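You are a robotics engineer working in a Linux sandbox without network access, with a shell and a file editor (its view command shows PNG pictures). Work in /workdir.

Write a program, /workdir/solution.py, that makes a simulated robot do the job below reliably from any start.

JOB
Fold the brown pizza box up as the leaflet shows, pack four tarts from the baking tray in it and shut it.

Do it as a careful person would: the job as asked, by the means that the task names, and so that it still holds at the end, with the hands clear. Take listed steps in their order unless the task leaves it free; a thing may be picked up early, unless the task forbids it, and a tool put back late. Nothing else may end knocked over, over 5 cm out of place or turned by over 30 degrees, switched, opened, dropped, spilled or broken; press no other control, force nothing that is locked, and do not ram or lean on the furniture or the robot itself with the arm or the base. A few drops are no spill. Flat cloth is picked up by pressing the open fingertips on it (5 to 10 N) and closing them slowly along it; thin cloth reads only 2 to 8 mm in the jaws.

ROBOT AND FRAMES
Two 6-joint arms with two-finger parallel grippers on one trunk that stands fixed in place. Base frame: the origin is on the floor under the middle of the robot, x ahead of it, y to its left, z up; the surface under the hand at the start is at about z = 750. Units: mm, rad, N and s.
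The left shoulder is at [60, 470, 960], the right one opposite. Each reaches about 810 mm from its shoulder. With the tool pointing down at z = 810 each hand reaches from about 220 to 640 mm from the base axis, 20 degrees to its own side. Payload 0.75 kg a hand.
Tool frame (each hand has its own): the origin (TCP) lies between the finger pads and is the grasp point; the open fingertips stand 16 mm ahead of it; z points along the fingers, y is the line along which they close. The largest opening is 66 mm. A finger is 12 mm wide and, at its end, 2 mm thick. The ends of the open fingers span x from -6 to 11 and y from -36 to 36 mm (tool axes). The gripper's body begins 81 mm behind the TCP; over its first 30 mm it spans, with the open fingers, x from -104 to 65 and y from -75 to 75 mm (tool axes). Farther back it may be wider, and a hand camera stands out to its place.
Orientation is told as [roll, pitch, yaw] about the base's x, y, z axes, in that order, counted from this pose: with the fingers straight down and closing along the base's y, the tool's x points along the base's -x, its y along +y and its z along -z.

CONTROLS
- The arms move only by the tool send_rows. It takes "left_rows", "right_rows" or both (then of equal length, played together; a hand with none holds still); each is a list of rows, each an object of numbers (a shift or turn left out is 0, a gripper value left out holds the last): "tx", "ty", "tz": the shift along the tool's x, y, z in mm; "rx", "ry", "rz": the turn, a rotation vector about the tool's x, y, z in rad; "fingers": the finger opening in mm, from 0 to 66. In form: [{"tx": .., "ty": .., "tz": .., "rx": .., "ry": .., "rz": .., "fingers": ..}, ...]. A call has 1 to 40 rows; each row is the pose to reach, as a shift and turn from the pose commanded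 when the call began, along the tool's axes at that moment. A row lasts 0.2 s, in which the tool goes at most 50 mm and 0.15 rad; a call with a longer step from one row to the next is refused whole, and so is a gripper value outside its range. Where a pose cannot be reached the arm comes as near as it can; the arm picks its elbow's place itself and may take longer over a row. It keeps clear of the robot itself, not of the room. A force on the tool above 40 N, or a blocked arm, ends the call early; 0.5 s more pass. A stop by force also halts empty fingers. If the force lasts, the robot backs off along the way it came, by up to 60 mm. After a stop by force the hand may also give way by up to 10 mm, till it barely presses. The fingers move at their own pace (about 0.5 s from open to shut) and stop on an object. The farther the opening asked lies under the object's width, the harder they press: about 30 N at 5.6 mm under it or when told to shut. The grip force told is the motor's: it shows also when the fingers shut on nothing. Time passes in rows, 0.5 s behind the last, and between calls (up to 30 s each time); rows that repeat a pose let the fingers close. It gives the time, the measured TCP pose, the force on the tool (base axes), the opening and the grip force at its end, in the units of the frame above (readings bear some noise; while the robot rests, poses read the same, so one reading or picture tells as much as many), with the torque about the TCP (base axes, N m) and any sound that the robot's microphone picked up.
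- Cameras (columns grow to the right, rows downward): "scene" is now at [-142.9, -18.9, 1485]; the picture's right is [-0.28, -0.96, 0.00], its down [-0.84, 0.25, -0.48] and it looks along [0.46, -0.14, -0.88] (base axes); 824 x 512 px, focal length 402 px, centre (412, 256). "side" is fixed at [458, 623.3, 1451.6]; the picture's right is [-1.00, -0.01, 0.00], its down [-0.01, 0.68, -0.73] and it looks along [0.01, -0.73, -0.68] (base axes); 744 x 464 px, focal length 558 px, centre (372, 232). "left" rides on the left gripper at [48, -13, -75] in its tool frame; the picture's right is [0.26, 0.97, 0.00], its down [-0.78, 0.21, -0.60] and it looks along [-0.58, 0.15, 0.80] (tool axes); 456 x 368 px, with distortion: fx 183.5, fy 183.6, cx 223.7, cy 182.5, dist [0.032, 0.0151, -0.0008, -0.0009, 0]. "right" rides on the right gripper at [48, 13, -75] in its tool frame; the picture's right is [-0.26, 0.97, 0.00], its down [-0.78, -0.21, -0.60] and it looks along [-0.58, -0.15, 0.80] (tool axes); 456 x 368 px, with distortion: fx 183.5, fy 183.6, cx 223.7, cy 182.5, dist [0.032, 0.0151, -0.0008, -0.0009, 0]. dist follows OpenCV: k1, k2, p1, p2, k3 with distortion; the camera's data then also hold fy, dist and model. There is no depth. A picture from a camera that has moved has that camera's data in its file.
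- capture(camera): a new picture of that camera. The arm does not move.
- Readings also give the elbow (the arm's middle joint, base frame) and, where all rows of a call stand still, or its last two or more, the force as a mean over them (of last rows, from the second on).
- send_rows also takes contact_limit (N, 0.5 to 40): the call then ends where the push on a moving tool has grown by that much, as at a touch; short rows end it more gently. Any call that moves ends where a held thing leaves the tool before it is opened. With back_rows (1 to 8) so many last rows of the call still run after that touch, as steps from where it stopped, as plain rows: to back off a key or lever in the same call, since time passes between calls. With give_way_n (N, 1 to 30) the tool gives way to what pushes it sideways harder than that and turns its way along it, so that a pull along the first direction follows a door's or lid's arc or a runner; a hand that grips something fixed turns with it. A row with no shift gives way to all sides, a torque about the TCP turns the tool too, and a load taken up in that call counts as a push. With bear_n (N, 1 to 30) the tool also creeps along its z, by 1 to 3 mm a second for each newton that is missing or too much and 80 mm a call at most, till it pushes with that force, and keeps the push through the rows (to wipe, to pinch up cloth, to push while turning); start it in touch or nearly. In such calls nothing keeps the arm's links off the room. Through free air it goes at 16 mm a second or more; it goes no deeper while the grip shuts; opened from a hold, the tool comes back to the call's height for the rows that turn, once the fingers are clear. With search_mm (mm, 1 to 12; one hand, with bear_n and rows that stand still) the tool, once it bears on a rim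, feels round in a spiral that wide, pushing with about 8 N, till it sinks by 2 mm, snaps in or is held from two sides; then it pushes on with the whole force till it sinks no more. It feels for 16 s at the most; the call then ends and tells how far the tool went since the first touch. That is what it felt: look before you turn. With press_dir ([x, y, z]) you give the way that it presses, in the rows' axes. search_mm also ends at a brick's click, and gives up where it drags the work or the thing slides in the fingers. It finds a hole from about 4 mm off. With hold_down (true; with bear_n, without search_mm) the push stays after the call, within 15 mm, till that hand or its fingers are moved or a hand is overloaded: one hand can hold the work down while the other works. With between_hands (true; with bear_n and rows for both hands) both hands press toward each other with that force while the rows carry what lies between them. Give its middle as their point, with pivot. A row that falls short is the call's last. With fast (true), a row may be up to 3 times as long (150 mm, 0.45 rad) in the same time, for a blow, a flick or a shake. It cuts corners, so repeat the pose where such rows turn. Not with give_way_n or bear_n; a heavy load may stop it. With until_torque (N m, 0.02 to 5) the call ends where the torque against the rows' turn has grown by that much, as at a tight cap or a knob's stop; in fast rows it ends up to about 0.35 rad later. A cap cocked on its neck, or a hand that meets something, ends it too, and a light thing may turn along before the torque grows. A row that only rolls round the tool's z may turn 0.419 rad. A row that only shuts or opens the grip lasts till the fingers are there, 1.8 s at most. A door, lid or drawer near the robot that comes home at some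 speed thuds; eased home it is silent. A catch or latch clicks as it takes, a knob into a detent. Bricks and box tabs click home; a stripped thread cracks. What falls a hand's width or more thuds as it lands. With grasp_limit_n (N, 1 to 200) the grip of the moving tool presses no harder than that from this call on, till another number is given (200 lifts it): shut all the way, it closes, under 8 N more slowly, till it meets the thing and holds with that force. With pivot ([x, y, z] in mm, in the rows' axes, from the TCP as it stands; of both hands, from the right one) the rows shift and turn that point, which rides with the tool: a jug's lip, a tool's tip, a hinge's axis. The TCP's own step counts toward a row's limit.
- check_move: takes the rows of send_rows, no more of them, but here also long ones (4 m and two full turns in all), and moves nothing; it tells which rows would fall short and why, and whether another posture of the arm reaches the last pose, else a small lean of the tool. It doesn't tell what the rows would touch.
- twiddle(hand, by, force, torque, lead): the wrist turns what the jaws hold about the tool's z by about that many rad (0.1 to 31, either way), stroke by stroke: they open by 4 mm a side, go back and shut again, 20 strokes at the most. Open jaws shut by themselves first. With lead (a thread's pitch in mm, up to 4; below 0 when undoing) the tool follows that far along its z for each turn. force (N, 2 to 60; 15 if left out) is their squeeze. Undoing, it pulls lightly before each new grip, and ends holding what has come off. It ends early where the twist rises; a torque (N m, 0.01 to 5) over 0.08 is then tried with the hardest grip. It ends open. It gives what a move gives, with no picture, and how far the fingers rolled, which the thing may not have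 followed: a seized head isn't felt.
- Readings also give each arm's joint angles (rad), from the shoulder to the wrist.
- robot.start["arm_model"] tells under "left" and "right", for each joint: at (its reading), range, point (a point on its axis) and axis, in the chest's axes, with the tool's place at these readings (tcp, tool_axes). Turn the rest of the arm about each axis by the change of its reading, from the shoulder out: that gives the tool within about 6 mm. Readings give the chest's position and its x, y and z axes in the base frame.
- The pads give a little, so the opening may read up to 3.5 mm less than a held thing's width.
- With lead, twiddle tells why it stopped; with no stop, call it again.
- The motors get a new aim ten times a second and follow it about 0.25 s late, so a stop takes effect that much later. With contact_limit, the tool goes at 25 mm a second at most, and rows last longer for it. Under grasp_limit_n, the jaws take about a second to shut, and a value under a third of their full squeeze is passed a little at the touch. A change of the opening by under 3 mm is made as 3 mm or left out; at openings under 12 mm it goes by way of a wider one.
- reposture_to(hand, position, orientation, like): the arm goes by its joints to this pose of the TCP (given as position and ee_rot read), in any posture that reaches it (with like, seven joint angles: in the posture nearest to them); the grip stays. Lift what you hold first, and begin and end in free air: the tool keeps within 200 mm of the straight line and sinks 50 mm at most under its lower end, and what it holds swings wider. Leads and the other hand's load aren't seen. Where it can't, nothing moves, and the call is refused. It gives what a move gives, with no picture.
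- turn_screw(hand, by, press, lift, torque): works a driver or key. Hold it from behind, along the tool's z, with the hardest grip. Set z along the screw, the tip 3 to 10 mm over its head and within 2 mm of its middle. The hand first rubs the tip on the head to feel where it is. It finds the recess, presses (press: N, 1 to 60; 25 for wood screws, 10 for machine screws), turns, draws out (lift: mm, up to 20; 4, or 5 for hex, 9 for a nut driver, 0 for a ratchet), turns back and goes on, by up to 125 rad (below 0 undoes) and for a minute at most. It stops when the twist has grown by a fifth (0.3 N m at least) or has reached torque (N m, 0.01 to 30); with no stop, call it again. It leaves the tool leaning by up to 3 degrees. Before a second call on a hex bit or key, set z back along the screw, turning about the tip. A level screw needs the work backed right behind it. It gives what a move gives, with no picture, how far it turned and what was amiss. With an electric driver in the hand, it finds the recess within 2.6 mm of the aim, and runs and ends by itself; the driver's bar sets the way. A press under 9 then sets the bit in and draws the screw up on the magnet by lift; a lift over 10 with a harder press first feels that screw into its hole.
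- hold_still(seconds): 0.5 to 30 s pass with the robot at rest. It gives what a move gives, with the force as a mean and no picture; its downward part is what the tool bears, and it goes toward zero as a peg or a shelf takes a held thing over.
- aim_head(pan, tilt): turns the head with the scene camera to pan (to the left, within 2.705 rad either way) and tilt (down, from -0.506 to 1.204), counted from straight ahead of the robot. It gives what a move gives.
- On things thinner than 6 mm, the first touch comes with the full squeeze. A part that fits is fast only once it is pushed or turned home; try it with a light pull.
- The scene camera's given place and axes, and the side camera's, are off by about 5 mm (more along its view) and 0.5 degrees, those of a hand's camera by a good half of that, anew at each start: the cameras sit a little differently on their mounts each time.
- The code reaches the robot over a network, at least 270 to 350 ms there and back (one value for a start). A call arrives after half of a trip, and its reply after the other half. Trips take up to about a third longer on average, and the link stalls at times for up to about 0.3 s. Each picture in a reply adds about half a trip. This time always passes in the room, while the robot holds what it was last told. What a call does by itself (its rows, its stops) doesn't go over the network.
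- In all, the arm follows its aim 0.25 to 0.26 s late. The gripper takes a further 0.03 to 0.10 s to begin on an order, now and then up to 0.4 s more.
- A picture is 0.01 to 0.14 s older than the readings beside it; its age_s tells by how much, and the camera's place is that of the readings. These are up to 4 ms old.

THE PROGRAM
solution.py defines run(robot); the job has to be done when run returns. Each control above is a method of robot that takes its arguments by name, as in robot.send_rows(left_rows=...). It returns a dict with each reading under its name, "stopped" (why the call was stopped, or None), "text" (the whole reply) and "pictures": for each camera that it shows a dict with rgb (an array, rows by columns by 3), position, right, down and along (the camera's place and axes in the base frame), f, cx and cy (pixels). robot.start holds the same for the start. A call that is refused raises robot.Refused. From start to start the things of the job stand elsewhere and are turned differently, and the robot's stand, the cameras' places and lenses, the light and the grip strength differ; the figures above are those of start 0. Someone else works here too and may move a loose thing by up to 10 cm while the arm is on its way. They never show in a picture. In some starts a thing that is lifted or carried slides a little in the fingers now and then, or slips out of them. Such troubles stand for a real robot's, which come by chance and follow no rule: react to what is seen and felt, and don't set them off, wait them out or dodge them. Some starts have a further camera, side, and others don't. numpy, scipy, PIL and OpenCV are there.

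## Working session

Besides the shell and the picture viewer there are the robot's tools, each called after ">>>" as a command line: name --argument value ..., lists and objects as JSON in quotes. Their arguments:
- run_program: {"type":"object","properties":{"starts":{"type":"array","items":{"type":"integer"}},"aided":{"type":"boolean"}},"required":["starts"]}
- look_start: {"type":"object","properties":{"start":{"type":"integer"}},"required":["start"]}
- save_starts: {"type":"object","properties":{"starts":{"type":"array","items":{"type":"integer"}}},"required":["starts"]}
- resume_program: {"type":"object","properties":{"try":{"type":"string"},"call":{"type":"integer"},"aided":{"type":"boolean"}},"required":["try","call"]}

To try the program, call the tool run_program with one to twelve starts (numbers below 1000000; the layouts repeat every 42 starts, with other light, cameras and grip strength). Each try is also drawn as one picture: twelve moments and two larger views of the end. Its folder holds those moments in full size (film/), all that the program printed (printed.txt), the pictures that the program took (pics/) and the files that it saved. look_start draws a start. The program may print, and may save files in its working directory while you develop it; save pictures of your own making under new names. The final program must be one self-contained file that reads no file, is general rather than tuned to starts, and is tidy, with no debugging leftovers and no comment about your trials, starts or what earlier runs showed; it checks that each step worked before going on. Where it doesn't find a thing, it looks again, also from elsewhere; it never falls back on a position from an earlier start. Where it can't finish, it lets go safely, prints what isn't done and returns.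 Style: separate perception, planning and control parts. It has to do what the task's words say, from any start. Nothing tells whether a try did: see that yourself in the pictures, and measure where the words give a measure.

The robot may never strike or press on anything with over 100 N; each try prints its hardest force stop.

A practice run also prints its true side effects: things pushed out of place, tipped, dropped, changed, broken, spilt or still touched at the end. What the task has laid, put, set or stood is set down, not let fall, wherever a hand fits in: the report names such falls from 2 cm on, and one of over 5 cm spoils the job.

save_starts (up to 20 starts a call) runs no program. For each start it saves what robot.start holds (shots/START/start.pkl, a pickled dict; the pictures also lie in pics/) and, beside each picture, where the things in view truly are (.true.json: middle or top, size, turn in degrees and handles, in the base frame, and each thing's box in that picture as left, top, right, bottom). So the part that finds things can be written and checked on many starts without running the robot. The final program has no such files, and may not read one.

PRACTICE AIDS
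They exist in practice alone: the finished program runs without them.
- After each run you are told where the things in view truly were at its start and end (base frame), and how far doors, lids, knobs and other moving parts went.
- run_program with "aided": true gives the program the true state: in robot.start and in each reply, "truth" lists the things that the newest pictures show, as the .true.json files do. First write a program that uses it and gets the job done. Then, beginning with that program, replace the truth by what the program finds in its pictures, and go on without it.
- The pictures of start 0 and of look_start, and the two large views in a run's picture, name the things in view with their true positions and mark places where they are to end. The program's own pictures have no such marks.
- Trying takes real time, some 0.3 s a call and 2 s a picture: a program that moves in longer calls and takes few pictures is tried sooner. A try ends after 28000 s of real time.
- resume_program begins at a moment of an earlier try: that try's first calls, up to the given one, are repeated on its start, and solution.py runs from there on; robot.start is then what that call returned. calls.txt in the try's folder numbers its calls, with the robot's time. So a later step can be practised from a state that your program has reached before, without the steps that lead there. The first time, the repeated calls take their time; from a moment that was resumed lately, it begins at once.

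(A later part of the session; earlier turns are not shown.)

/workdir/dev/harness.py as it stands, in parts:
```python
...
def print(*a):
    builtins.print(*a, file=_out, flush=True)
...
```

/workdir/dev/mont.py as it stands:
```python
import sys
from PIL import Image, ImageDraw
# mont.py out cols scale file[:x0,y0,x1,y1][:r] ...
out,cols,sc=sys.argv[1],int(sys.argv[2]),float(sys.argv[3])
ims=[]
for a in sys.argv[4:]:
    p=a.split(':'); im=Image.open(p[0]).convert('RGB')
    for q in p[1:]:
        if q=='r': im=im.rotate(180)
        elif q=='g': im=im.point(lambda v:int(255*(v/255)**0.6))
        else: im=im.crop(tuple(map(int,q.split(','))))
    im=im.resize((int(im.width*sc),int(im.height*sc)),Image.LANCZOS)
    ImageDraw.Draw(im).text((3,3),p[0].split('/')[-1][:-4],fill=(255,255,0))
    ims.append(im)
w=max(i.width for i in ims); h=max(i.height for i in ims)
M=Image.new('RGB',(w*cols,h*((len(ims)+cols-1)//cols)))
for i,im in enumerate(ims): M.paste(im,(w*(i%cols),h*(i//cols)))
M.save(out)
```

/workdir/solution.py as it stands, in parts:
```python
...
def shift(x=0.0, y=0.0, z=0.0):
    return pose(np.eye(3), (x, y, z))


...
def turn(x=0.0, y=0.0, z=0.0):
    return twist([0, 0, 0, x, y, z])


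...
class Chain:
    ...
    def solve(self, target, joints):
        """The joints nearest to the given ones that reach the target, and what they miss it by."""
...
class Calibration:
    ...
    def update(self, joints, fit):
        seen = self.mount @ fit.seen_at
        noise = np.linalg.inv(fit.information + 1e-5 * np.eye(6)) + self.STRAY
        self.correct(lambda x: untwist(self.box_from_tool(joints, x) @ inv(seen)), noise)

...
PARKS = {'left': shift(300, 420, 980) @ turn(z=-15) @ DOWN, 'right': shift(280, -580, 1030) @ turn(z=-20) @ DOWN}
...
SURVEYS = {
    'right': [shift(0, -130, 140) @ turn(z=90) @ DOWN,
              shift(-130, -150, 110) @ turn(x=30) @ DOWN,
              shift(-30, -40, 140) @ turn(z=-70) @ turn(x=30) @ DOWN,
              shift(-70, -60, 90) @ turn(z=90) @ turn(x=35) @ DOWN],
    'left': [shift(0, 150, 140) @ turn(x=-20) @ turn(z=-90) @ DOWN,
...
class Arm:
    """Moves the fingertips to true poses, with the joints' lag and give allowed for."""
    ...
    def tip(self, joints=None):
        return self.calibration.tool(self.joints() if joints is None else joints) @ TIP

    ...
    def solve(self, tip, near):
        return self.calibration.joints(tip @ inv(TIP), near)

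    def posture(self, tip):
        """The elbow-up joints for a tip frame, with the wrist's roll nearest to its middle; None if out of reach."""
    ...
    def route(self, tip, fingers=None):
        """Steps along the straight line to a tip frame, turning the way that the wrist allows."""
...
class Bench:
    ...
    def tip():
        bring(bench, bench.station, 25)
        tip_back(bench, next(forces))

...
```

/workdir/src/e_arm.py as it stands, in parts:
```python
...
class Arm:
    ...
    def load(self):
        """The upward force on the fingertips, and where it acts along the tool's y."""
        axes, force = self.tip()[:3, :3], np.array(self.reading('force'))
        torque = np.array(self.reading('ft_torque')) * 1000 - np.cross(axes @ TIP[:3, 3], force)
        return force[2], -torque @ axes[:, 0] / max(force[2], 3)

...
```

View /workdir/runs/079_start22/film.png

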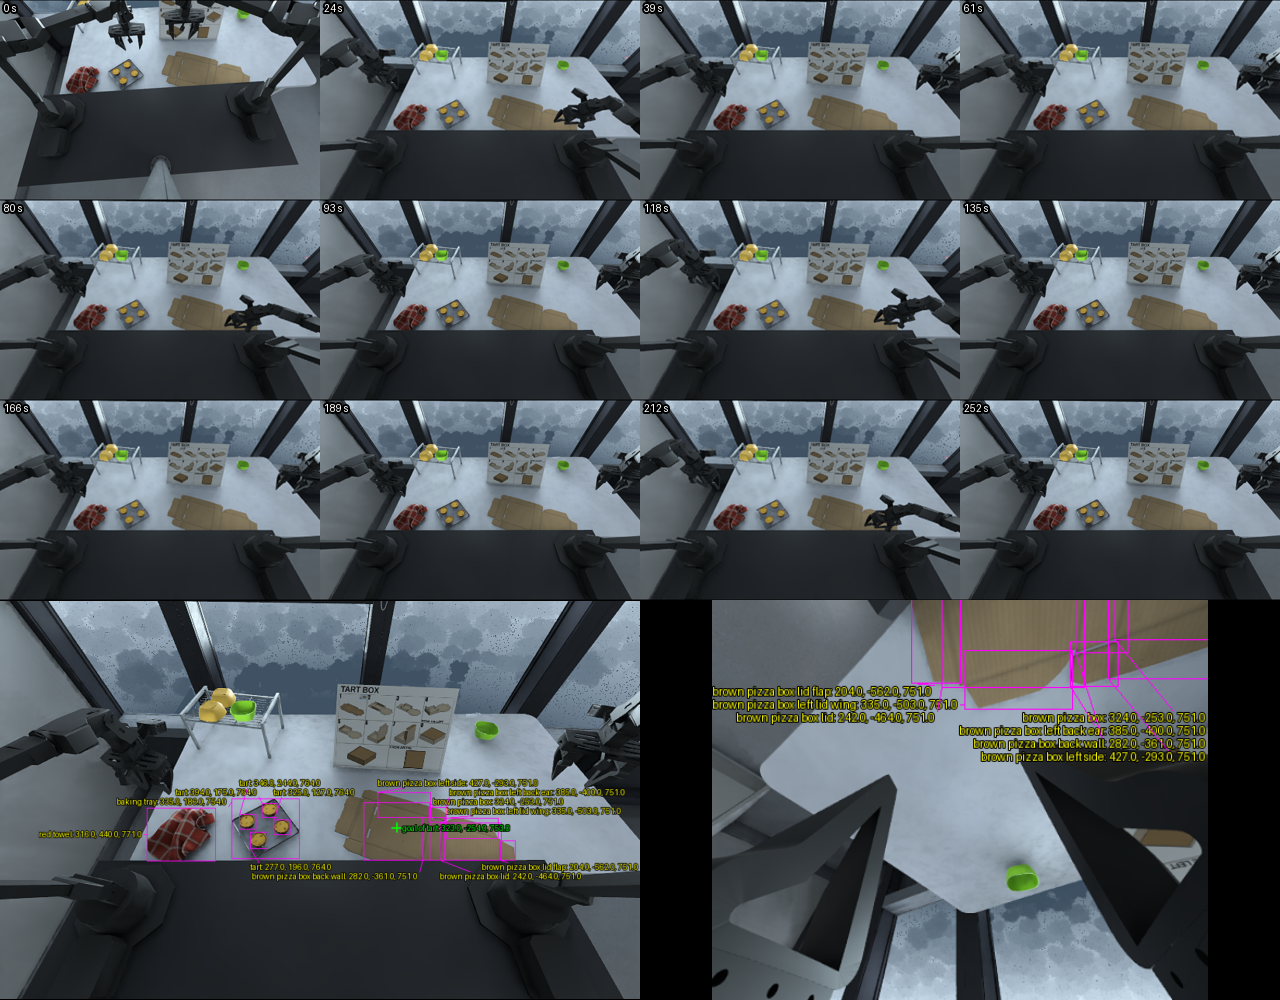

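```bash
cd /workdir && cat dev/harness.py; python3 - <<'E'
import json
for n in ('009','023','029'):
    d=json.load(open(f'runs/079_start22/pics/{n}_right.json')); print(n,{k:d[k] for k in d if k in('position','along')})
E
grep -h "short of" runs/075_start4/out.txt | cut -c1-600 | head
```

```text
import pickle, base64, time, builtins, traceback
_out = open('out.txt', 'w') if not globals().get('DRY') else None
def print(*a):
    builtins.print(*a, file=_out, flush=True)
NAMES = {'right side': 'near side', 'left side': 'far side', 'right front ear': 'near front ear', 'left front ear': 'far front ear',
         'right back ear': 'near back ear', 'left back ear': 'far back ear', 'front wall': 'front', 'wall top': 'top', 'inner wall': 'inner',
         'back wall': 'back', 'lid': 'lid', 'lid flap': 'flap', 'right lid wing': 'near wing', 'left lid wing': 'far wing'}
def f1(v): return '[' + ' '.join('%.1f' % x for x in np.ravel(v)) + ']'
def f0(v): return '[' + ' '.join('%.0f' % x for x in np.ravel(v)) + ']'
def short(n): return ''.join(w[0] for w in n.split()) if ' ' in n else n
SC, LOOKS, SEEN = [], [], set()
class Spy:
    def __init__(s, robot, n):
        s.robot, s.n, s.start, s.truth, s.Refused, s.last = robot, n, robot.start, robot.start.get('truth', []), robot.Refused, robot.start; s.time = robot.start.get('time', 0)
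    def __getattr__(s, name):
        f = getattr(s.robot, name)
        def call(**k):
            r = f(**k); s.n += 1
            if r.get('truth') and r.get('pictures'): s.truth = r['truth']
            s.last = r; s.time = r.get('time', s.time)
            for line in r['text'].split('\n'):
                if ('heard' in line or 'short' in line) and name != 'capture': print('   TEXT', s.n, line[:200])
            return r
        return call
    def true_folds(s):
        return {NAMES.get(t['name'][16:], t['name']): t['now'] for t in s.truth if 'now' in t}
    def true_box(s):
        b = [t for t in s.truth if t['name'] == 'brown pizza box']
        return shift(b[0]['centre'][0], b[0]['centre'][1], 750) @ turn(z=b[0]['yaw'] - 180) if b else None
    def true_tarts(s): return [np.array(t['centre']) for t in s.truth if t['name'] == 'tart']
def xyh(b): return f0([*b[:2, 3], heading(b)]) if b is not None else ''
class Dev(Bench):
    def look(s, arm, spread=8.0):
        before = dict(box=s.box, shape=dict(s.shape.__dict__), cal=pickle.dumps(arm.calibration.__dict__ | {'chain': None}), guesses=s.guesses, spread=spread, joints=arm.joints(), arm=arm.name, width=arm.reading('width'))
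        folds = dict(s.folds)
        try:
            fit = Bench.look(s, arm, spread)
        finally:
            LOOKS.append(dict(before, n=s.robot.n, pic=s.robot.last['pictures'].get(arm.name), truth=s.robot.true_folds(), tbox=s.robot.true_box(), after=(s.box, dict(s.folds)), mount=arm.calibration.mount))
        tf = s.robot.true_folds()
        names = [n for n in PANELS if abs(s.folds.get(n, 0) - tf.get(n, s.folds.get(n, 0))) > 7 or abs(s.folds.get(n, 0) - folds.get(n, 0)) > 3]
        print(s.robot.n, 'look%s %d/%d s%.0f' % (arm.name[0].upper(), fit.matched, fit.missed, fit.surprise), xyh(s.box), 'z%.0f' % (s.box[2, 3] - 750), 'T' + xyh(s.robot.true_box()),
              ' '.join('%s=%.0f(%s)' % (short(n), s.folds.get(n, 0), '%.0f' % tf[n] if n in tf else '?') for n in names))
        return fit
    def peek(s, tag='', cam='right'):
        if not PEEK: return
        s.robot.capture(camera=cam)
        print(s.robot.n, 'peek', xyh(s.robot.true_box()), ' '.join('%s=%.0f' % (short(n), v) for n, v in sorted(s.robot.true_folds().items()) if abs(v - s.folds.get(n, 0)) > 7 or short(n) in tag.split()))
    def tell(s, tag, box=None, arm=None):
        if box is not None: return print(s.robot.n, tag, xyh(box), 'T' + xyh(s.robot.true_box()))
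        arm = arm or s.right; frame = s.box if arm.box is None else arm.box
        T = inv(frame) @ arm.tip(); A = inv(frame) @ arm.tip(arm.aim)
        print(s.robot.n, tag, 'tip', f0(T[:3, 3]), 'err', f0((T - A)[:3, 3]), 'F', f0(frame[:3, :3].T @ arm.reading('force')), 'w%.0f g%.0f' % (arm.reading('width'), arm.reading('grasp_force')))
    def tips(s, p, tag):
        R = s.right; C = R.box @ p.crease; T = inv(C) @ R.tip(); w = R.reading('width')
        a, b = apply(T, [(0, -p.sign * w / 2, 0), (0, p.sign * w / 2, 0)])
        print(s.robot.n, tag, 'in', f0(a[1:]), '/%.0f' % p.inset, 'out', f0(b[1:]), 'w%.0f g%.0f' % (w, R.reading('grasp_force')), 'F', f0(C[:3, :3].T @ R.reading('force')))
    def tell_tart(s, arm, near, tart):
        T = s.robot.true_tarts()
        print(s.robot.n, 'tart', arm.name, f0(near[:2]), None if tart is None else f1(tart[:2]), 'T' + f0(min(T, key=lambda t: np.linalg.norm(t - near))) if T else '', SC[-6:]); SC.clear()
    def tell_packed(s):
        b = s.robot.true_box()
        print(s.robot.n, 'packed', *[f0(t[:2]) for t in s.packed], SC[-6:], 'T', *[f0(apply(inv(b), t)) for t in s.robot.true_tarts() if b is not None]); SC.clear()
    def tell_trouble(s, e):
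        print(s.robot.n, 'TROUBLE', str(e)[:150], ' < '.join('%s:%d' % (f.name, f.lineno) for f in traceback.extract_tb(e.__traceback__)[::-1] if f.name not in ('carry_out', 'repeat', '<lambda>', 'send', 'follow', 'work')))
        s.peek('', 'scene'); s.troubles = getattr(s, 'troubles', 0) + 1
        if s.troubles >= MAX_TROUBLES: raise KeyboardInterrupt
    def save(s, name):
        arms = {a.name: {k: v for k, v in a.__dict__.items() if k not in ('robot', 'chain', 'calibration', 'reply', 'other')} | {'reply': {k: v for k, v in a.reply.items() if k not in ('pictures', 'truth', 'arm_model', 'text')}, 'chain': a.chain.__dict__,
                'calibration': {k: v for k, v in a.calibration.__dict__.items() if k != 'chain'}} for a in (s.right, s.left)}
        pickle.dump(dict(n=s.robot.n, time=s.robot.time, eyes={k: p['position'] for k, p in s.robot.last.get('pictures', {}).items()}, arms=arms, job={k: v for k, v in s.__dict__.items() if k not in ('robot', 'right', 'left', 'shape', 'troubles')}, shape=s.shape.__dict__), open(f'state_{name}.pkl', 'wb'))
PEEK, MAX_TROUBLES, LAST = True, 4, 99
def exp(bench):
    for number in range(getattr(bench, 'stage', 0), min(len(STAGES), LAST + 1)):
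        bench.stage = number; bench.save(number); name, stage = STAGES[number]
        print('== stage', number, name, 'call', bench.robot.n, 't%.0f' % bench.robot.time)
        if carry_out(bench, stage):
            builtins.print('FAILED', name); print('FAILED', name); return
    bench.stage = number + 1; bench.save(number + 1); print('== DONE call', bench.robot.n, 't%.0f' % bench.robot.time); bench.peek('back lid flap', 'scene')
def run(robot):
    if STATES:
        sts = [pickle.loads(base64.b64decode(b)) for b in STATES]
        st = min(sts, key=lambda st: match_state(st, robot.start))
        spy = Spy(robot, st['n']); job = Dev.__new__(Dev); job.__dict__.update(st['job']); job.robot = spy; job.shape = Shape(**st['shape'])
        for name, d in st['arms'].items():
            a = Arm.__new__(Arm); a.__dict__.update(d); a.robot = spy
            a.chain = Chain.__new__(Chain); a.chain.__dict__.update(d['chain'])
            a.calibration = Calibration.__new__(Calibration); a.calibration.__dict__.update(d['calibration'], chain=a.chain)
            setattr(job, name, a)
        job.right.other, job.left.other = job.left, job.right
    else:
        job = Dev(Spy(robot, 0))
    t = time.time()
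    try:
        exp(job)
    except KeyboardInterrupt:
        print('GAVE UP')
    except Failure as e:
        print('FAILURE', e, ' < '.join('%s:%d' % (f.name, f.lineno) for f in traceback.extract_tb(e.__traceback__)[::-1]))
    except Exception as e:
        print(traceback.format_exc()); builtins.print('CRASH', e)
    finally:
        job.save('end'); pickle.dump(dict(looks=LOOKS), open('log.pkl', 'wb')); print('real %.0f s' % (time.time() - t))
def match_state(st, start):
    if 'time' in start: return abs(st['time'] - start['time'])
    return min(np.linalg.norm(np.subtract(p['position'], st['eyes'].get(k, (9999, 0, 0)))) for k, p in start['pictures'].items())
009 {'position': [247.6, -416.6, 979.7], 'along': [0.3458, 0.4828, -0.8046]}
023 {'position': [235.6, -399.4, 978.9], 'along': [0.3301, 0.5047, -0.7977]}
029 {'position': [252.7, -413.7, 980.2], 'along': [0.3261, 0.5042, -0.7996]}
   STOP 28 short of its goal [3.3, 1.8, -1.4]
29 TROUBLE the right arm was short of its goal travel:1253 < move:1321 < hover:1406 < overview:1415 < crease:1584 < fold_sides:1950
   STOP 54 short of its goal [3.1, 2.5, -1.4]
55 TROUBLE the right arm was short of its goal travel:1253 < move:1321 < hover:1406 < overview:1415 < crease:1584 < fold_sides:1950
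```

```bash
cd /workdir && grep -h "TEXT" runs/07[3-8]_start*/out.txt | grep -v heard | cut -c1-330 | sort | uniq -c | sort -rn | head -12; cat runs/079_start30/printed.txt | cut -c1-200; python3 - <<'E'
import pickle,numpy as np,json
g={}; exec(open('/workdir/solution.py').read(),g); globals().update(g)
st=pickle.load(open('shots/0/start.pkl','rb'))
class R: start=st
arm=Arm(R,'right'); print(arm.chain.limits.round(2))
box=shift(324,-253,750)@turn(z=-21)
prev=PARKS['right']; arm.aim=arm.posture(prev)
for p in SURVEYS['right']:
    t=box@p; q=arm.posture(t); print(t[:3,3].round(), None if q is None else q.round(2))
    if q is None: continue
    j=arm.aim
    for s in arm.route(t):
        j,miss=arm.solve(s.tip,j); print('    ',s.tip[:3,3].round(),j.round(2),round(miss,1))
    arm.aim=q
E
```

```text
      1    TEXT 54 right hand out of reach, approached as far as the arm can: row 6 (row 6: joint 6 at its end (1 is at the shoulder); short by 6.0 mm and 0.157 rad)
      1    TEXT 458 left hand out of reach, approached as far as the arm can: row 1 (row 1: the arm would meet the robot's body; short by 2.0 mm and 0.105 rad)
      1    TEXT 454 left hand out of reach, approached as far as the arm can: row 1 (row 1: the arm would meet the robot's body; short by 2.0 mm and 0.105 rad)
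      1    TEXT 450 left hand out of reach, approached as far as the arm can: row 1 (row 1: the arm would meet the robot's body; short by 2.0 mm and 0.105 rad)
      1    TEXT 446 left hand out of reach, approached as far as the arm can: row 16 (row 16: the arm would meet the robot's body; short by 1.0 mm and 0.087 rad)
      1    TEXT 441 left hand out of reach, approached as far as the arm can: row 13 (row 13: joint 4 at its end (1 is at the shoulder); short by 19.0 mm and 0.087 rad)
      1    TEXT 28 right hand out of reach, approached as far as the arm can: row 6 (row 6: joint 6 at its end (1 is at the shoulder); short by 6.0 mm and 0.157 rad)
      1    TEXT 197 right hand out of reach, approached as far as the arm can: row 3 (row 3: the arm would meet the robot's body; short by 4.0 mm and 0.0 rad)
Setback: the right arm was short of its goal.
The box is folded, packed with four tarts and shut.
[[-3.05  3.05]
 [-1.82  1.22]
 [ 0.03  3.11]
 [-3.05  3.05]
 [-1.83  2.2 ]
 [-3.05  3.05]]
[ 277. -374.  890.] [ 0.43 -0.24  2.37 -0.    1.01 -0.78]
     [ 280. -563. 1018.] [-0.4  -0.38  2.04 -0.    1.48 -0.18] 0.0
     [ 280. -546. 1007.] [-0.33 -0.4   2.09 -0.    1.45 -0.24] 0.0
     [ 279. -529.  995.] [-0.26 -0.41  2.14 -0.    1.41 -0.3 ] 0.0
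     [ 279. -511.  983.] [-0.18 -0.42  2.19 -0.    1.37 -0.35] 0.0
     [ 279. -494.  972.] [-0.1  -0.42  2.23 -0.    1.33 -0.4 ] 0.0
     [ 279. -477.  960.] [-0.03 -0.41  2.27 -0.    1.29 -0.45] 0.0
     [ 278. -460.  948.] [ 0.05 -0.4   2.3  -0.    1.25 -0.5 ] 0.0
     [ 278. -443.  937.] [ 0.13 -0.38  2.32 -0.    1.2  -0.55] 0.0
     [ 278. -426.  925.] [ 0.21 -0.36  2.34 -0.    1.16 -0.61] 0.0
     [ 278. -409.  913.] [ 0.28 -0.32  2.36 -0.    1.11 -0.66] 0.0
     [ 278. -392.  902.] [ 0.36 -0.29  2.37 -0.    1.06 -0.72] 0.0
     [ 277. -374.  890.] [ 0.43 -0.24  2.37 -0.    1.01 -0.78] 0.0
     [ 277. -374.  890.] [ 0.43 -0.24  2.37 -0.    1.01 -0.78] 0.0
[ 149. -346.  860.] [ 0.38 -0.95  2.99  0.54  0.8   0.43]
     [ 268. -372.  888.] [ 0.42 -0.28  2.42  0.04  0.98 -0.69] 0.0
     [ 258. -370.  885.] [ 0.41 -0.32  2.47  0.08  0.95 -0.6 ] 0.0
     [ 248. -368.  883.] [ 0.4  -0.36  2.51  0.13  0.93 -0.52] 0.0
     [ 238. -366.  881.] [ 0.39 -0.4   2.56  0.17  0.9  -0.44] 0.0
     [ 228. -364.  878.] [ 0.39 -0.45  2.61  0.22  0.88 -0.35] 0.0
     [ 218. -361.  876.] [ 0.38 -0.5   2.65  0.26  0.85 -0.27] 0.0
     [ 208. -359.  874.] [ 0.37 -0.54  2.7   0.31  0.83 -0.19] 0.0
     [ 198. -357.  872.] [ 0.37 -0.6   2.75  0.36  0.82 -0.11] 0.0
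     [ 188. -355.  869.] [ 0.36 -0.65  2.8   0.4   0.81 -0.02] 0.0
     [ 179. -353.  867.] [ 0.36 -0.72  2.85  0.45  0.8   0.07] 0.0
     [ 169. -351.  865.] [ 0.36 -0.78  2.9   0.49  0.79  0.17] 0.0
     [ 159. -349.  862.] [ 0.36 -0.86  2.95  0.52  0.8   0.29] 0.0
     [ 149. -346.  860.] [ 0.38 -0.95  2.99  0.54  0.8   0.43] 0.0
     [ 149. -346.  860.] [ 0.38 -0.95  2.99  0.54  0.8   0.43] 0.0
[ 282. -280.  890.] None
[ 237. -284.  840.] [ 0.46  0.23  2.18  0.46  1.22 -1.02]
     [ 156. -342.  858.] [ 0.38 -0.8   2.94  0.57  0.77  0.26] 0.0
     [ 162. -337.  857.] [ 0.39 -0.67  2.89  0.59  0.76  0.11] 0.0
     [ 169. -332.  855.] [ 0.39 -0.55  2.84  0.6   0.77 -0.02] 0.0
     [ 176. -327.  854.] [ 0.4  -0.45  2.78  0.59  0.79 -0.14] 0.0
     [ 183. -322.  852.] [ 0.41 -0.36  2.72  0.58  0.81 -0.25] 0.0
     [ 190. -318.  851.] [ 0.41 -0.27  2.65  0.57  0.85 -0.35] 0.0
     [ 196. -313.  849.] [ 0.42 -0.19  2.59  0.55  0.89 -0.45] 0.0
     [ 203. -308.  848.] [ 0.43 -0.12  2.52  0.54  0.94 -0.55] 0.0
     [ 210. -303.  846.] [ 0.43 -0.04  2.45  0.52  0.99 -0.64] 0.0
     [ 217. -298.  845.] [ 0.44  0.03  2.39  0.5   1.04 -0.73] 0.0
     [ 224. -294.  843.] [ 0.45  0.1   2.32  0.49  1.1  -0.83] 0.0
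     [ 230. -289.  842.] [ 0.45  0.16  2.25  0.48  1.16 -0.92] 0.0
     [ 237. -284.  840.] [ 0.46  0.23  2.18  0.46  1.22 -1.02] 0.0
     [ 237. -284.  840.] [ 0.46  0.23  2.18  0.46  1.22 -1.02] 0.0
```

View /workdir/runs/079_start23/film.png

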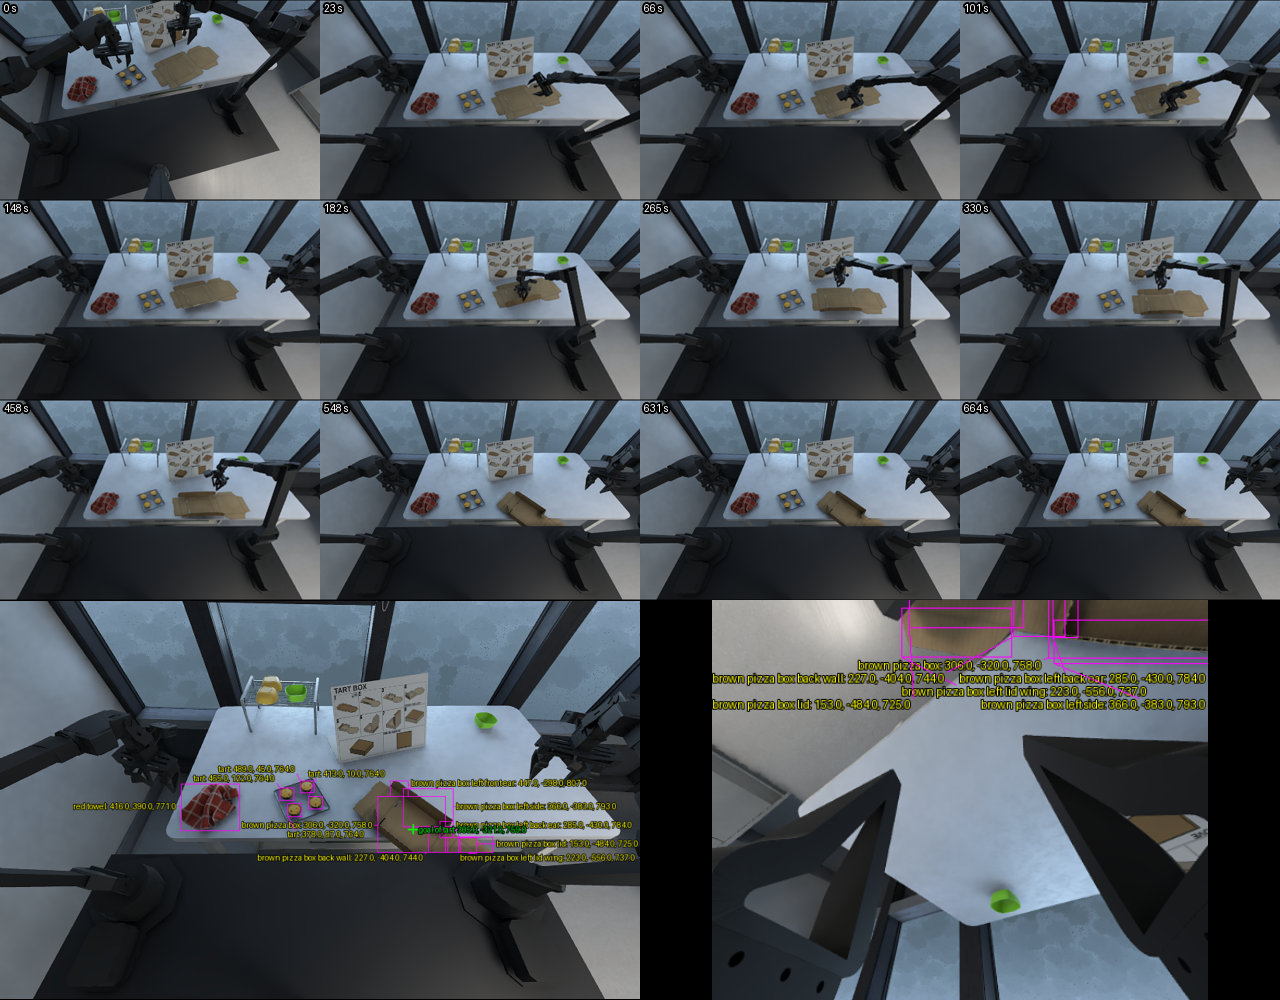

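```bash
cd /workdir && cat runs/079_start23/printed.txt | cut -c1-200; awk '$2>420 && $2<560' runs/079_start23/calls.txt | cut -c1-160 | paste - - - ; ls runs/079_start23/pics | grep png | tr '\n' ' '; cat dev/pk.py
```

```text
Setback: the right arm was stopped in row 23 (right hand): the force on the tool passed its limit at 40 N (the readings are from after the stop); the commanded pose is now the measured one.
Setback: the box is not where it was expected.
Setback: the box is not where it was expected.
Setback: the box is not where it was expected.
Setback: the box is not where it was expected.
Setback: the box is not where it was expected.
Setback: the box is not where it was expected.
Setback: the box is not where it was expected.
Setback: the box is not where it was expected.
Stopped because the box is not where it was expected. Not done: folding the ears, creasing the front wall, rolling the front wall over, raising the back wall, folding the lid, packing the tarts, shutt
173 421.6 s send_rows	174 422.6 s reposture_to	175 424.6 s send_rows
176 424.9 s capture	177 428.6 s send_rows	178 428.9 s capture
179 430.8 s send_rows	180 432.8 s send_rows	181 433.8 s send_rows
182 441.1 s send_rows	183 447.9 s hold_still	184 451.9 s send_rows
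185 452.9 s reposture_to	186 455.0 s send_rows	187 455.3 s capture
188 458.4 s send_rows	189 461.6 s send_rows	190 466.5 s send_rows
191 471.3 s hold_still	192 476.1 s send_rows	193 479.6 s send_rows
194 479.9 s capture	195 486.3 s send_rows	196 489.4 s send_rows
197 494.1 s send_rows	198 499.0 s hold_still	199 503.8 s send_rows
200 507.5 s send_rows	201 507.8 s capture	202 510.6 s send_rows
203 513.9 s send_rows	204 518.5 s send_rows	205 523.4 s hold_still
206 528.2 s send_rows	207 531.6 s send_rows	208 531.9 s capture
209 535.5 s send_rows	210 535.8 s capture	211 539.4 s send_rows
212 541.8 s send_rows	213 543.3 s send_rows	214 546.3 s send_rows
215 547.6 s aim_head	216 547.9 s capture	217 551.9 s send_rows
218 552.2 s capture	219 555.6 s send_rows	220 558.0 s send_rows
221 559.5 s send_rows		
000_left.png 000_right.png 000_scene.png 000_side.png 007_scene.png 010_right.png 012_right.png 015_right.png 018_right.png 020_right.png 036_right.png 038_right.png 050_right.png 053_right.png 064_right.png 067_right.png 084_scene.png 086_right.png 088_right.png 092_right.png 095_right.png 108_right.png 110_right.png 115_right.png 118_right.png 129_right.png 131_right.png 135_right.png 138_right.png 155_right.png 157_right.png 168_right.png 171_right.png 180_right.png 182_right.png 192_right.png 194_right.png 199_right.png 201_right.png 212_right.png 214_right.png 224_right.png 232_right.png 240_right.png 248_right.png 250_right.png 257_scene.png 259_right.png 265_scene.png 267_right.png 273_scene.png 275_right.png 281_scene.png 283_right.png 289_scene.png 291_right.png 297_scene.png 299_right.png 305_scene.png 307_right.png """pk.py RUN n1 n2 ...: montage of the pictures taken at those calls."""
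import sys, glob, os, re, subprocess
d = glob.glob(f'/workdir/runs/{sys.argv[1]}*')[0]
calls = [l.split() for l in open(d + '/calls.txt') if l[:1].isdigit()]
caps = [int(c[0]) for c in calls if c[-1] == 'capture']
pics = sorted((p for p in glob.glob(d + '/pics/*.png') if not os.path.basename(p).startswith('000')), key=lambda p: int(os.path.basename(p).split('_')[0]))
m = dict(zip(caps[::-1], pics[::-1]))
files = [m[int(a)] + ':g' for a in sys.argv[2:]]
subprocess.run(['python3', '/workdir/dev/mont.py', '/workdir/v/m.png', '3' if len(files) != 4 else '2', '0.7'] + files)
```

```bash
cd /workdir && P=runs/079_start23/pics; python3 dev/mont.py v/m.png 3 0.9 $P/224_right.png:g $P/232_right.png:g $P/240_right.png:g $P/248_right.png:g $P/250_right.png:g $P/259_right.png:g; python3 - <<'E'
import json
for n in ('224','232','240','248','250','259'):
    d=json.load(open(f'/workdir/runs/079_start23/pics/{n}_right.json')); print(n,{k:d[k] for k in d if k in('position','along','right')})
E
ls runs/079_start23/film
```

```text
224 {'position': [369.3, -460.2, 981.4], 'right': [-0.9818, 0.1887, -0.0187], 'along': [0.1268, 0.5794, -0.8052]}
232 {'position': [357.7, -465.7, 980.7], 'right': [-0.9857, 0.1664, -0.0262], 'along': [0.1196, 0.5816, -0.8047]}
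240 {'position': [351.6, -453.5, 979.7], 'right': [-0.9714, 0.2368, -0.0171], 'along': [0.1544, 0.5753, -0.8033]}
248 {'position': [363.4, -444.7, 979.4], 'right': [-0.9905, 0.1363, -0.0191], 'along': [0.0962, 0.5864, -0.8043]}
250 {'position': [183.4, -398.8, 976.8], 'right': [-0.5824, 0.8129, -0.0091], 'along': [0.506, 0.3537, -0.7867]}
259 {'position': [182.5, -408.9, 977.5], 'right': [-0.5602, 0.8283, -0.0107], 'along': [0.514, 0.3374, -0.7887]}
00_0s.png
01_23s.png
02_66s.png
03_101s.png
04_148s.png
05_182s.png
06_265s.png
07_330s.png
08_458s.png
09_548s.png
10_631s.png
11_664s.png
```

View /workdir/v/m.png

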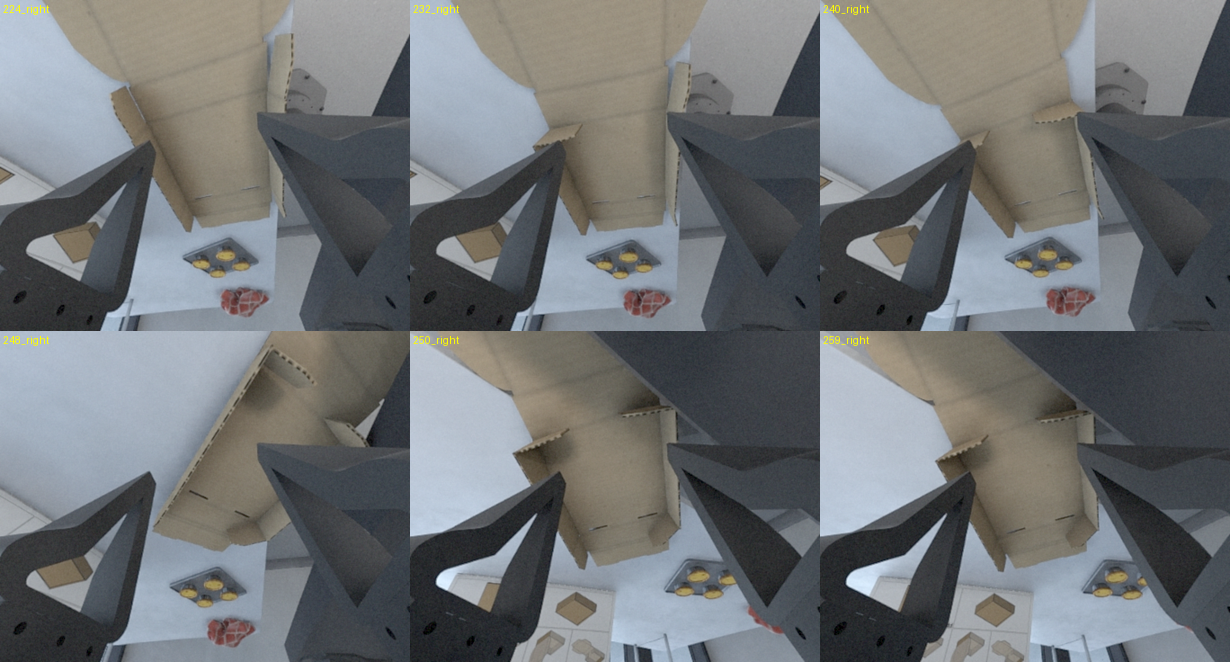

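```bash
cd /workdir && sed -n '/== stage 2/,/== stage 3/p' runs/078_start42/out.txt | cut -c1-200; echo; sed -n '/== stage 2/,/== stage 3/p' runs/073_start1/out.txt | cut -c1-200
```

```text
== stage 2 folding the ears call 222 t523
224 lookR 122/8 s0 [371 -304 4] z0 T[362 -296 4] nfe=0(-8) nbe=0(-9)
228 lookR 137/40 s0 [429 -293 0] z0 T[421 -282 0] nbe=0(-9)
231 twisted tip [75 -60 36] err [0 2 1] F [-2 -1 4] w2 g20
232 peek [433 -276 -5] fbe=144 nbe=-9
236 lookR 154/37 s2 [442 -286 -5] z0 T[434 -277 -5] nbe=0(-9) fbe=87(84)
239 twisted tip [-73 -62 33] err [1 0 -0] F [3 2 -1] w2 g20
240 peek [430 -272 -2] nbe=147 nfe=-8
244 lookR 167/26 s1 [438 -283 -2] z0 T[430 -273 -2] nbe=86(86)
247 twisted tip [-73 62 32] err [0 -0 -2] F [3 3 -1] w2 g20
248 peek [415 -289 -11] nfe=141
252 lookR 163/18 s5 [423 -298 -12] z0 T[415 -289 -11] nfe=86(82)
254 lookR 171/20 s0 [422 -297 -11] z0 T[415 -289 -11] nfe=81(82)
257 twisted tip [74 61 33] err [-2 -1 -2] F [-4 -3 1] w2 g20
258 peek [420 -301 -5] ffe=144
262 lookR 160/19 s2 [428 -310 -5] z0 T[421 -301 -5] ffe=86(?)
== stage 3 creasing the front wall call 262 t646

== stage 2 folding the ears call 192 t430
195 twisted tip [61 -66 24] err [2 -4 2] F [-1 -1 7] w2 g21
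196 peek [589 -387 -138] fs=66 ns=69
200 searched [463 -280 47] T[585 -375 -129]
200 TROUBLE the box is not where it was expected look:1343 < look:2033 < hover:1353 < overview:1361 < twist_ear:1544 < twist:1889 < fold_ears:1892
201 peek [585 -375 -129] fbe=-13 fs=68
207 scan 0.68 [455 -302 53] T[585 -375 -129]
209 searched [471 -292 51] T[585 -375 -129]
209 TROUBLE the box is not where it was expected look:1343 < look:2033 < hover:1353 < overview:1361
210 peek [585 -375 -129] fbe=-13 fs=68 ns=69
216 scan 0.71 [459 -310 55] T[585 -375 -129]
218 searched [467 -290 51] T[585 -375 -129]
218 TROUBLE the box is not where it was expected look:1343 < look:2033 < hover:1353 < overview:1361
219 peek [585 -375 -129] fbe=-13 fs=68 ns=69
225 scan 0.71 [459 -310 55] T[585 -375 -129]
227 searched [467 -290 51] T[585 -375 -129]
227 TROUBLE the box is not where it was expected look:1343 < look:2033 < hover:1353 < overview:1361
228 peek [585 -375 -129] fbe=-13 fs=68 ns=69
234 scan 0.71 [459 -310 55] T[585 -375 -129]
236 searched [465 -290 50] T[585 -375 -129]
236 TROUBLE the box is not where it was expected look:1343 < look:2033 < hover:1353 < overview:1361
237 peek [585 -375 -129] fbe=-13 fs=68 ns=69
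243 scan 0.71 [459 -310 55] T[585 -375 -129]
245 searched [467 -290 51] T[585 -375 -129]
245 TROUBLE the box is not where it was expected look:1343 < look:2033 < hover:1353 < overview:1361
246 peek [585 -375 -129] fbe=-13 fs=68 ns=69
FAILED folding the ears
real 427 s
```

```bash
cd /workdir && cat > dev/ears.py <<'E'
"""ears.py RUN...: per ear twist, the box's true turn and shift and the ear's true rest."""
import sys,glob,re,numpy as np
for run in sys.argv[1:]:
  for d in sorted(glob.glob(f'/workdir/runs/{run}_start*'),key=lambda d:int(d.split('start')[1])):
    try: t=open(d+'/out.txt').read()
    except: continue
    m=re.search(r'== stage 2(.*?)(== stage 3|== DONE|$)',t,re.S)
    if not m: continue
    pre=re.findall(r'T\[(-?\d+) (-?\d+) (-?\d+)\]',t[:m.start()]); last=np.array(pre[-1],float) if pre else None
    out=[];tw=None
    for l in m.group(1).split('\n'):
        if 'twisted' in l: tw=re.search(r'F \[(.*?)\]',l).group(1).split()[2]
        k=re.search(r'look.*T\[(-?\d+) (-?\d+) (-?\d+)\](.*)',l)
        if k:
            now=np.array(k.groups()[:3],float)
            if tw is not None and last is not None:
                e=re.findall(r'([nf][bf]e)=(-?\d+)\((-?\d+|\?)\)',k.group(4))
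                out.append('%s F%s %+.0f° %.0f'%(e[-1][0]+'='+e[-1][2] if e else '?',tw,now[2]-last[2],now[0])); tw=None
            last=now
    print(d.split('/')[-1],' | '.join(out))
E
python3 dev/ears.py 070 071 072 073 074 075 076 077 078
```

```text
071_start1 fbe=84 F2 -5° 413 | nbe=86 F1 +3° 408 | nfe=86 F1 -2° 403 | ffe=86 F2 +3° 403
071_start3 fbe=85 F2 -5° 390 | nbe=85 F1 +5° 389 | nbe=90 F-1 -5° 395 | nbe=88 F-2 +4° 417 | nfe=85 F-0 -3° 411 | ffe=? F1 +3° 418
071_start8 fbe=82 F2 -7° 408 | nbe=85 F1 +3° 401 | nfe=87 F-1 +0° 397 | ffe=? F0 +2° 397
071_start10 fbe=87 F1 -2° 389 | nbe=87 F-1 +1° 387 | nfe=82 F-1 -9° 373
071_start14 fbe=84 F3 -6° 402 | nbe=85 F1 +5° 396 | nfe=86 F-2 -1° 391 | ffe=? F1 +1° 395
071_start17 fbe=84 F2 -5° 413 | nbe=84 F-1 +6° 404 | nfe=86 F-0 -2° 399 | ffe=86 F2 +3° 403
072_start1 fbe=81 F1 -9° 428 | nbe=82 F1 +9° 414 | nfe=81 F-0 -11° 397 | ffe=86 F2 +3° 396
072_start2 fbe=85 F1 -4° 410 | nbe=85 F-1 +3° 403 | nfe=86 F-2 -3° 396 | ffe=? F2 +8° 405
072_start4 fbe=86 F1 -4° 422 | nbe=61 F-1 +31° 369 | nbe=61 F-2 -11° 410 | ffe=82 F1 +7° 420
072_start5 fbe=84 F1 -5° 390 | nbe=77 F1 +14° 358 | nbe=77 F0 -7° 414 | ffe=69 F2 +22° 443
072_start7 fbe=85 F0 -4° 430 | nbe=85 F-2 +4° 426 | nfe=85 F-2 -5° 415 | ffe=? F-0 +5° 420
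072_start9 fbe=85 F-0 -6° 428 | nbe=86 F6 +4° 427 | nfe=84 F-2 -6° 414 | ffe=? F1 +6° 421
072_start10 fbe=85 F1 -5° 391 | nbe=86 F1 +3° 387 | nfe=84 F0 -6° 378 | ffe=? F1 +5° 429
072_start11 fbe=84 F0 -4° 396 | nbe=84 F-1 +4° 387 | nfe=81 F-1 -10° 367 | ffe=85 F1 +3° 419
072_start12 fbe=84 F0 -4° 416 | nbe=84 F-1 +7° 408 | nfe=84 F-2 -5° 399 | ffe=? F-0 +4° 406
072_start13 fbe=86 F2 -1° 399 | nbe=86 F-1 +2° 393 | nfe=78 F-1 -14° 371 | ffe=81 F3 +11° 381
073_start1 
073_start4 fbe=85 F4 -6° 414 | nbe=86 F-2 +3° 412 | nfe=86 F-1 -3° 406 | ffe=85 F0 +5° 413
073_start5 fbe=83 F4 -6° 404 | nbe=76 F1 +17° 368 | nbe=87 F-0 +2° 417 | nbe=87 F-1 -8° 408 | ffe=79 F1 +12° 420 | ffe=81 F1 -5° 430
073_start6 fbe=83 F4 -6° 415 | nbe=81 F-1 +10° 400 | nfe=72 F-1 -20° 367 | nfe=88 F0 -1° 414 | ffe=? F-0 +4° 417
073_start10 fbe=85 F4 -5° 436 | nbe=87 F3 +1° 433 | nfe=86 F1 -4° 424 | ffe=86 F4 +3° 424
073_start15 fbe=83 F4 -7° 423 | nbe=84 F1 +6° 413 | nfe=86 F2 -2° 409 | ffe=? F1 +1° 408
073_start16 fbe=85 F3 -3° 419 | nbe=87 F-2 +1° 418 | nfe=85 F-2 -5° 408 | ffe=? F1 +4° 414
073_start18 fbe=84 F4 -6° 453 | nbe=77 F-1 +15° 431 | nbe=88 F-2 +1° 474 | nbe=88 F-1 -9° 459 | ffe=83 F2 +6° 474
073_start19 fbe=84 F1 -5° 416 | nbe=86 F-1 +2° 412 | nfe=85 F0 -3° 406 | ffe=? F1 +4° 411
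074_start0 fbe=83 F1 -7° 417 | nbe=86 F-1 +3° 412 | nfe=86 F-1 -3° 405 | ffe=85 F3 +5° 409
074_start1 fbe=82 F1 -7° 422 | nbe=73 F1 +19° 388 | nbe=88 F1 +3° 382 | nbe=89 F3 +2° 374 | nbe=89 F1 -16° 391 | nbe=89 F-2 -1° 388 | ffe=85 F3 +3° 388
074_start2 fbe=83 F1 -6° 419 | nbe=84 F-1 +6° 409 | nfe=83 F-0 -7° 394 | ffe=? F3 +3° 395
074_start3 fbe=85 F3 -4° 440 | nbe=63 F-2 +28° 393 | nbe=56 F-2 +42° 348 | nbe=87 F-0 +2° 427 | nbe=87 F-2 +7° 416 | nbe=90 F1 +0° 413 | nbe=90 F-0 +2° 409 | nbe=90 F1 +2° 405 | nbe=86 F-2 +7° 391 | nbe=87 F-2 +5° 421 | nbe=84 F-2 +10° 403 | nbe=90 F0 +1° 400 | nbe=90 F-1 +3° 392 | nbe=86 F-2 +5° 421 | nbe=90 F2 +1° 419 | nbe=90 F-2 +1° 415 | nbe=90 F2 +1° 411 | nfe=75 F-1 -17° 381 | nfe=86 F-1 -3° 421 | ffe=? F4 +3° 429
074_start4 fbe=84 F3 -5° 429 | nbe=81 F-2 +10° 414 | nfe=70 F-1 -22° 377 | nfe=88 F-1 -1° 428 | ffe=84 F0 +6° 436
074_start8 fbe=84 F2 -5° 437 | nbe=86 F4 +3° 431 | nfe=85 F1 -5° 422 | ffe=? F2 +2° 420
074_start14 fbe=81 F2 -10° 434 | nbe=87 F2 +2° 434 | nfe=85 F1 -4° 425 | ffe=? F1 +5° 434
074_start15 fbe=80 F6 -11° 429 | nbe=84 F2 +7° 418 | nfe=85 F2 -4° 411 | ffe=? F4 +6° 417
074_start17 fbe=84 F4 -6° 393 | nbe=85 F1 +4° 387 | ffe=-8 F-1 -16° 359 | nfe=89 F2 +1° 413 | ffe=79 F2 +10° 429
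074_start19 fbe=83 F2 -5° 402 | nbe=82 F-2 +9° 384 | nfe=83 F-1 -7° 373 | ffe=? F1 +6° 377
075_start1 fbe=83 F2 -7° 417 | nbe=84 F-0 +7° 407 | nfe=86 F0 -3° 398 | ffe=87 F3 +1° 396
075_start2 fbe=83 F2 -7° 436 | nbe=84 F-2 +7° 426 | nfe=83 F0 -8° 413 | ffe=? F2 +3° 415
075_start3 fbe=85 F6 -5° 430 | nbe=82 F0 +9° 419 | nfe=67 F-1 -25° 371
075_start4 fbe=85 F1 -3° 425 | nbe=81 F1 +11° 408 | nfe=86 F-0 -2° 405 | ffe=? F2 +3° 410
075_start8 fbe=83 F1 -6° 426 | nbe=84 F2 +5° 417 | nfe=85 F1 -5° 406 | ffe=? F3 +3° 407
075_start14 fbe=81 F4 -10° 409 | nbe=85 F1 +6° 404 | nfe=84 F0 -6° 393 | ffe=? F3 +4° 401
075_start15 fbe=82 F2 -8° 418 | nbe=80 F-1 +10° 401 | nfe=67 F-1 -25° 356
075_start17 fbe=83 F1 -7° 416 | nbe=86 F-0 +3° 412 | nfe=85 F-1 -5° 404 | ffe=85 F2 +4° 408
078_start42 fbe=84 F4 -5° 434 | nbe=86 F-1 +3° 430 | nfe=82 F-1 -9° 415 | ffe=? F1 +6° 421
078_start44 fbe=84 F2 -3° 433 | nbe=84 F-0 +6° 419 | nfe=78 F-1 -15° 397 | nfe=90 F2 +0° 395 | ffe=81 F3 +10° 400
078_start45 fbe=85 F1 -3° 412 | nbe=81 F1 +10° 398 | nfe=72 F-2 -20° 367 | nfe=88 F-1 -1° 416 | ffe=? F1 +3° 421
078_start47 fbe=80 F2 -9° 416 | nbe=71 F1 +21° 370 | nbe=86 F0 +3° 415 | nfe=84 F-1 -7° 406 | ffe=66 F3 +24° 439 | ffe=84 F0 +7° 435
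078_start48 fbe=84 F4 -4° 384 | nbe=77 F-1 +14° 358 | nbe=88 F4 +2° 410 | nfe=84 F-1 -6° 399 | ffe=? F3 +0° 399
078_start49 fbe=84 F1 -5° 405 | nbe=86 F-1 +2° 402 | nfe=84 F-2 -6° 388 | ffe=85 F1 +4° 393
078_start51 fbe=84 F3 -6° 424 | nbe=84 F3 +7° 413 | nfe=82 F1 -8° 399 | ffe=? F-0 +5° 405
078_start52 fbe=83 F2 -7° 436 | nbe=80 F-0 +12° 416 | nfe=81 F-0 -10° 400 | ffe=85 F1 +4° 405
078_start53 fbe=86 F4 -3° 391 | nbe=86 F-1 +2° 388 | nfe=82 F-1 -7° 373 | ffe=? F2 +5° 429
078_start54 fbe=86 F4 -2° 384 | nbe=85 F-0 +5° 378 | nfe=71 F-0 -22° 344 | nfe=88 F-1 -1° 420 | ffe=83 F3 +8° 434
078_start55 fbe=84 F2 -5° 409 | nbe=84 F-2 +6° 397 | nfe=77 F-1 -14° 373 | nfe=88 F1 -1° 370 | ffe=78 F2 +13° 381
078_start57 fbe=82 F2 -9° 420 | nbe=71 F2 +21° 386 | nbe=88 F2 +1° 385 | nfe=82 F-1 -8° 375 | ffe=? F1 +2° 379
```

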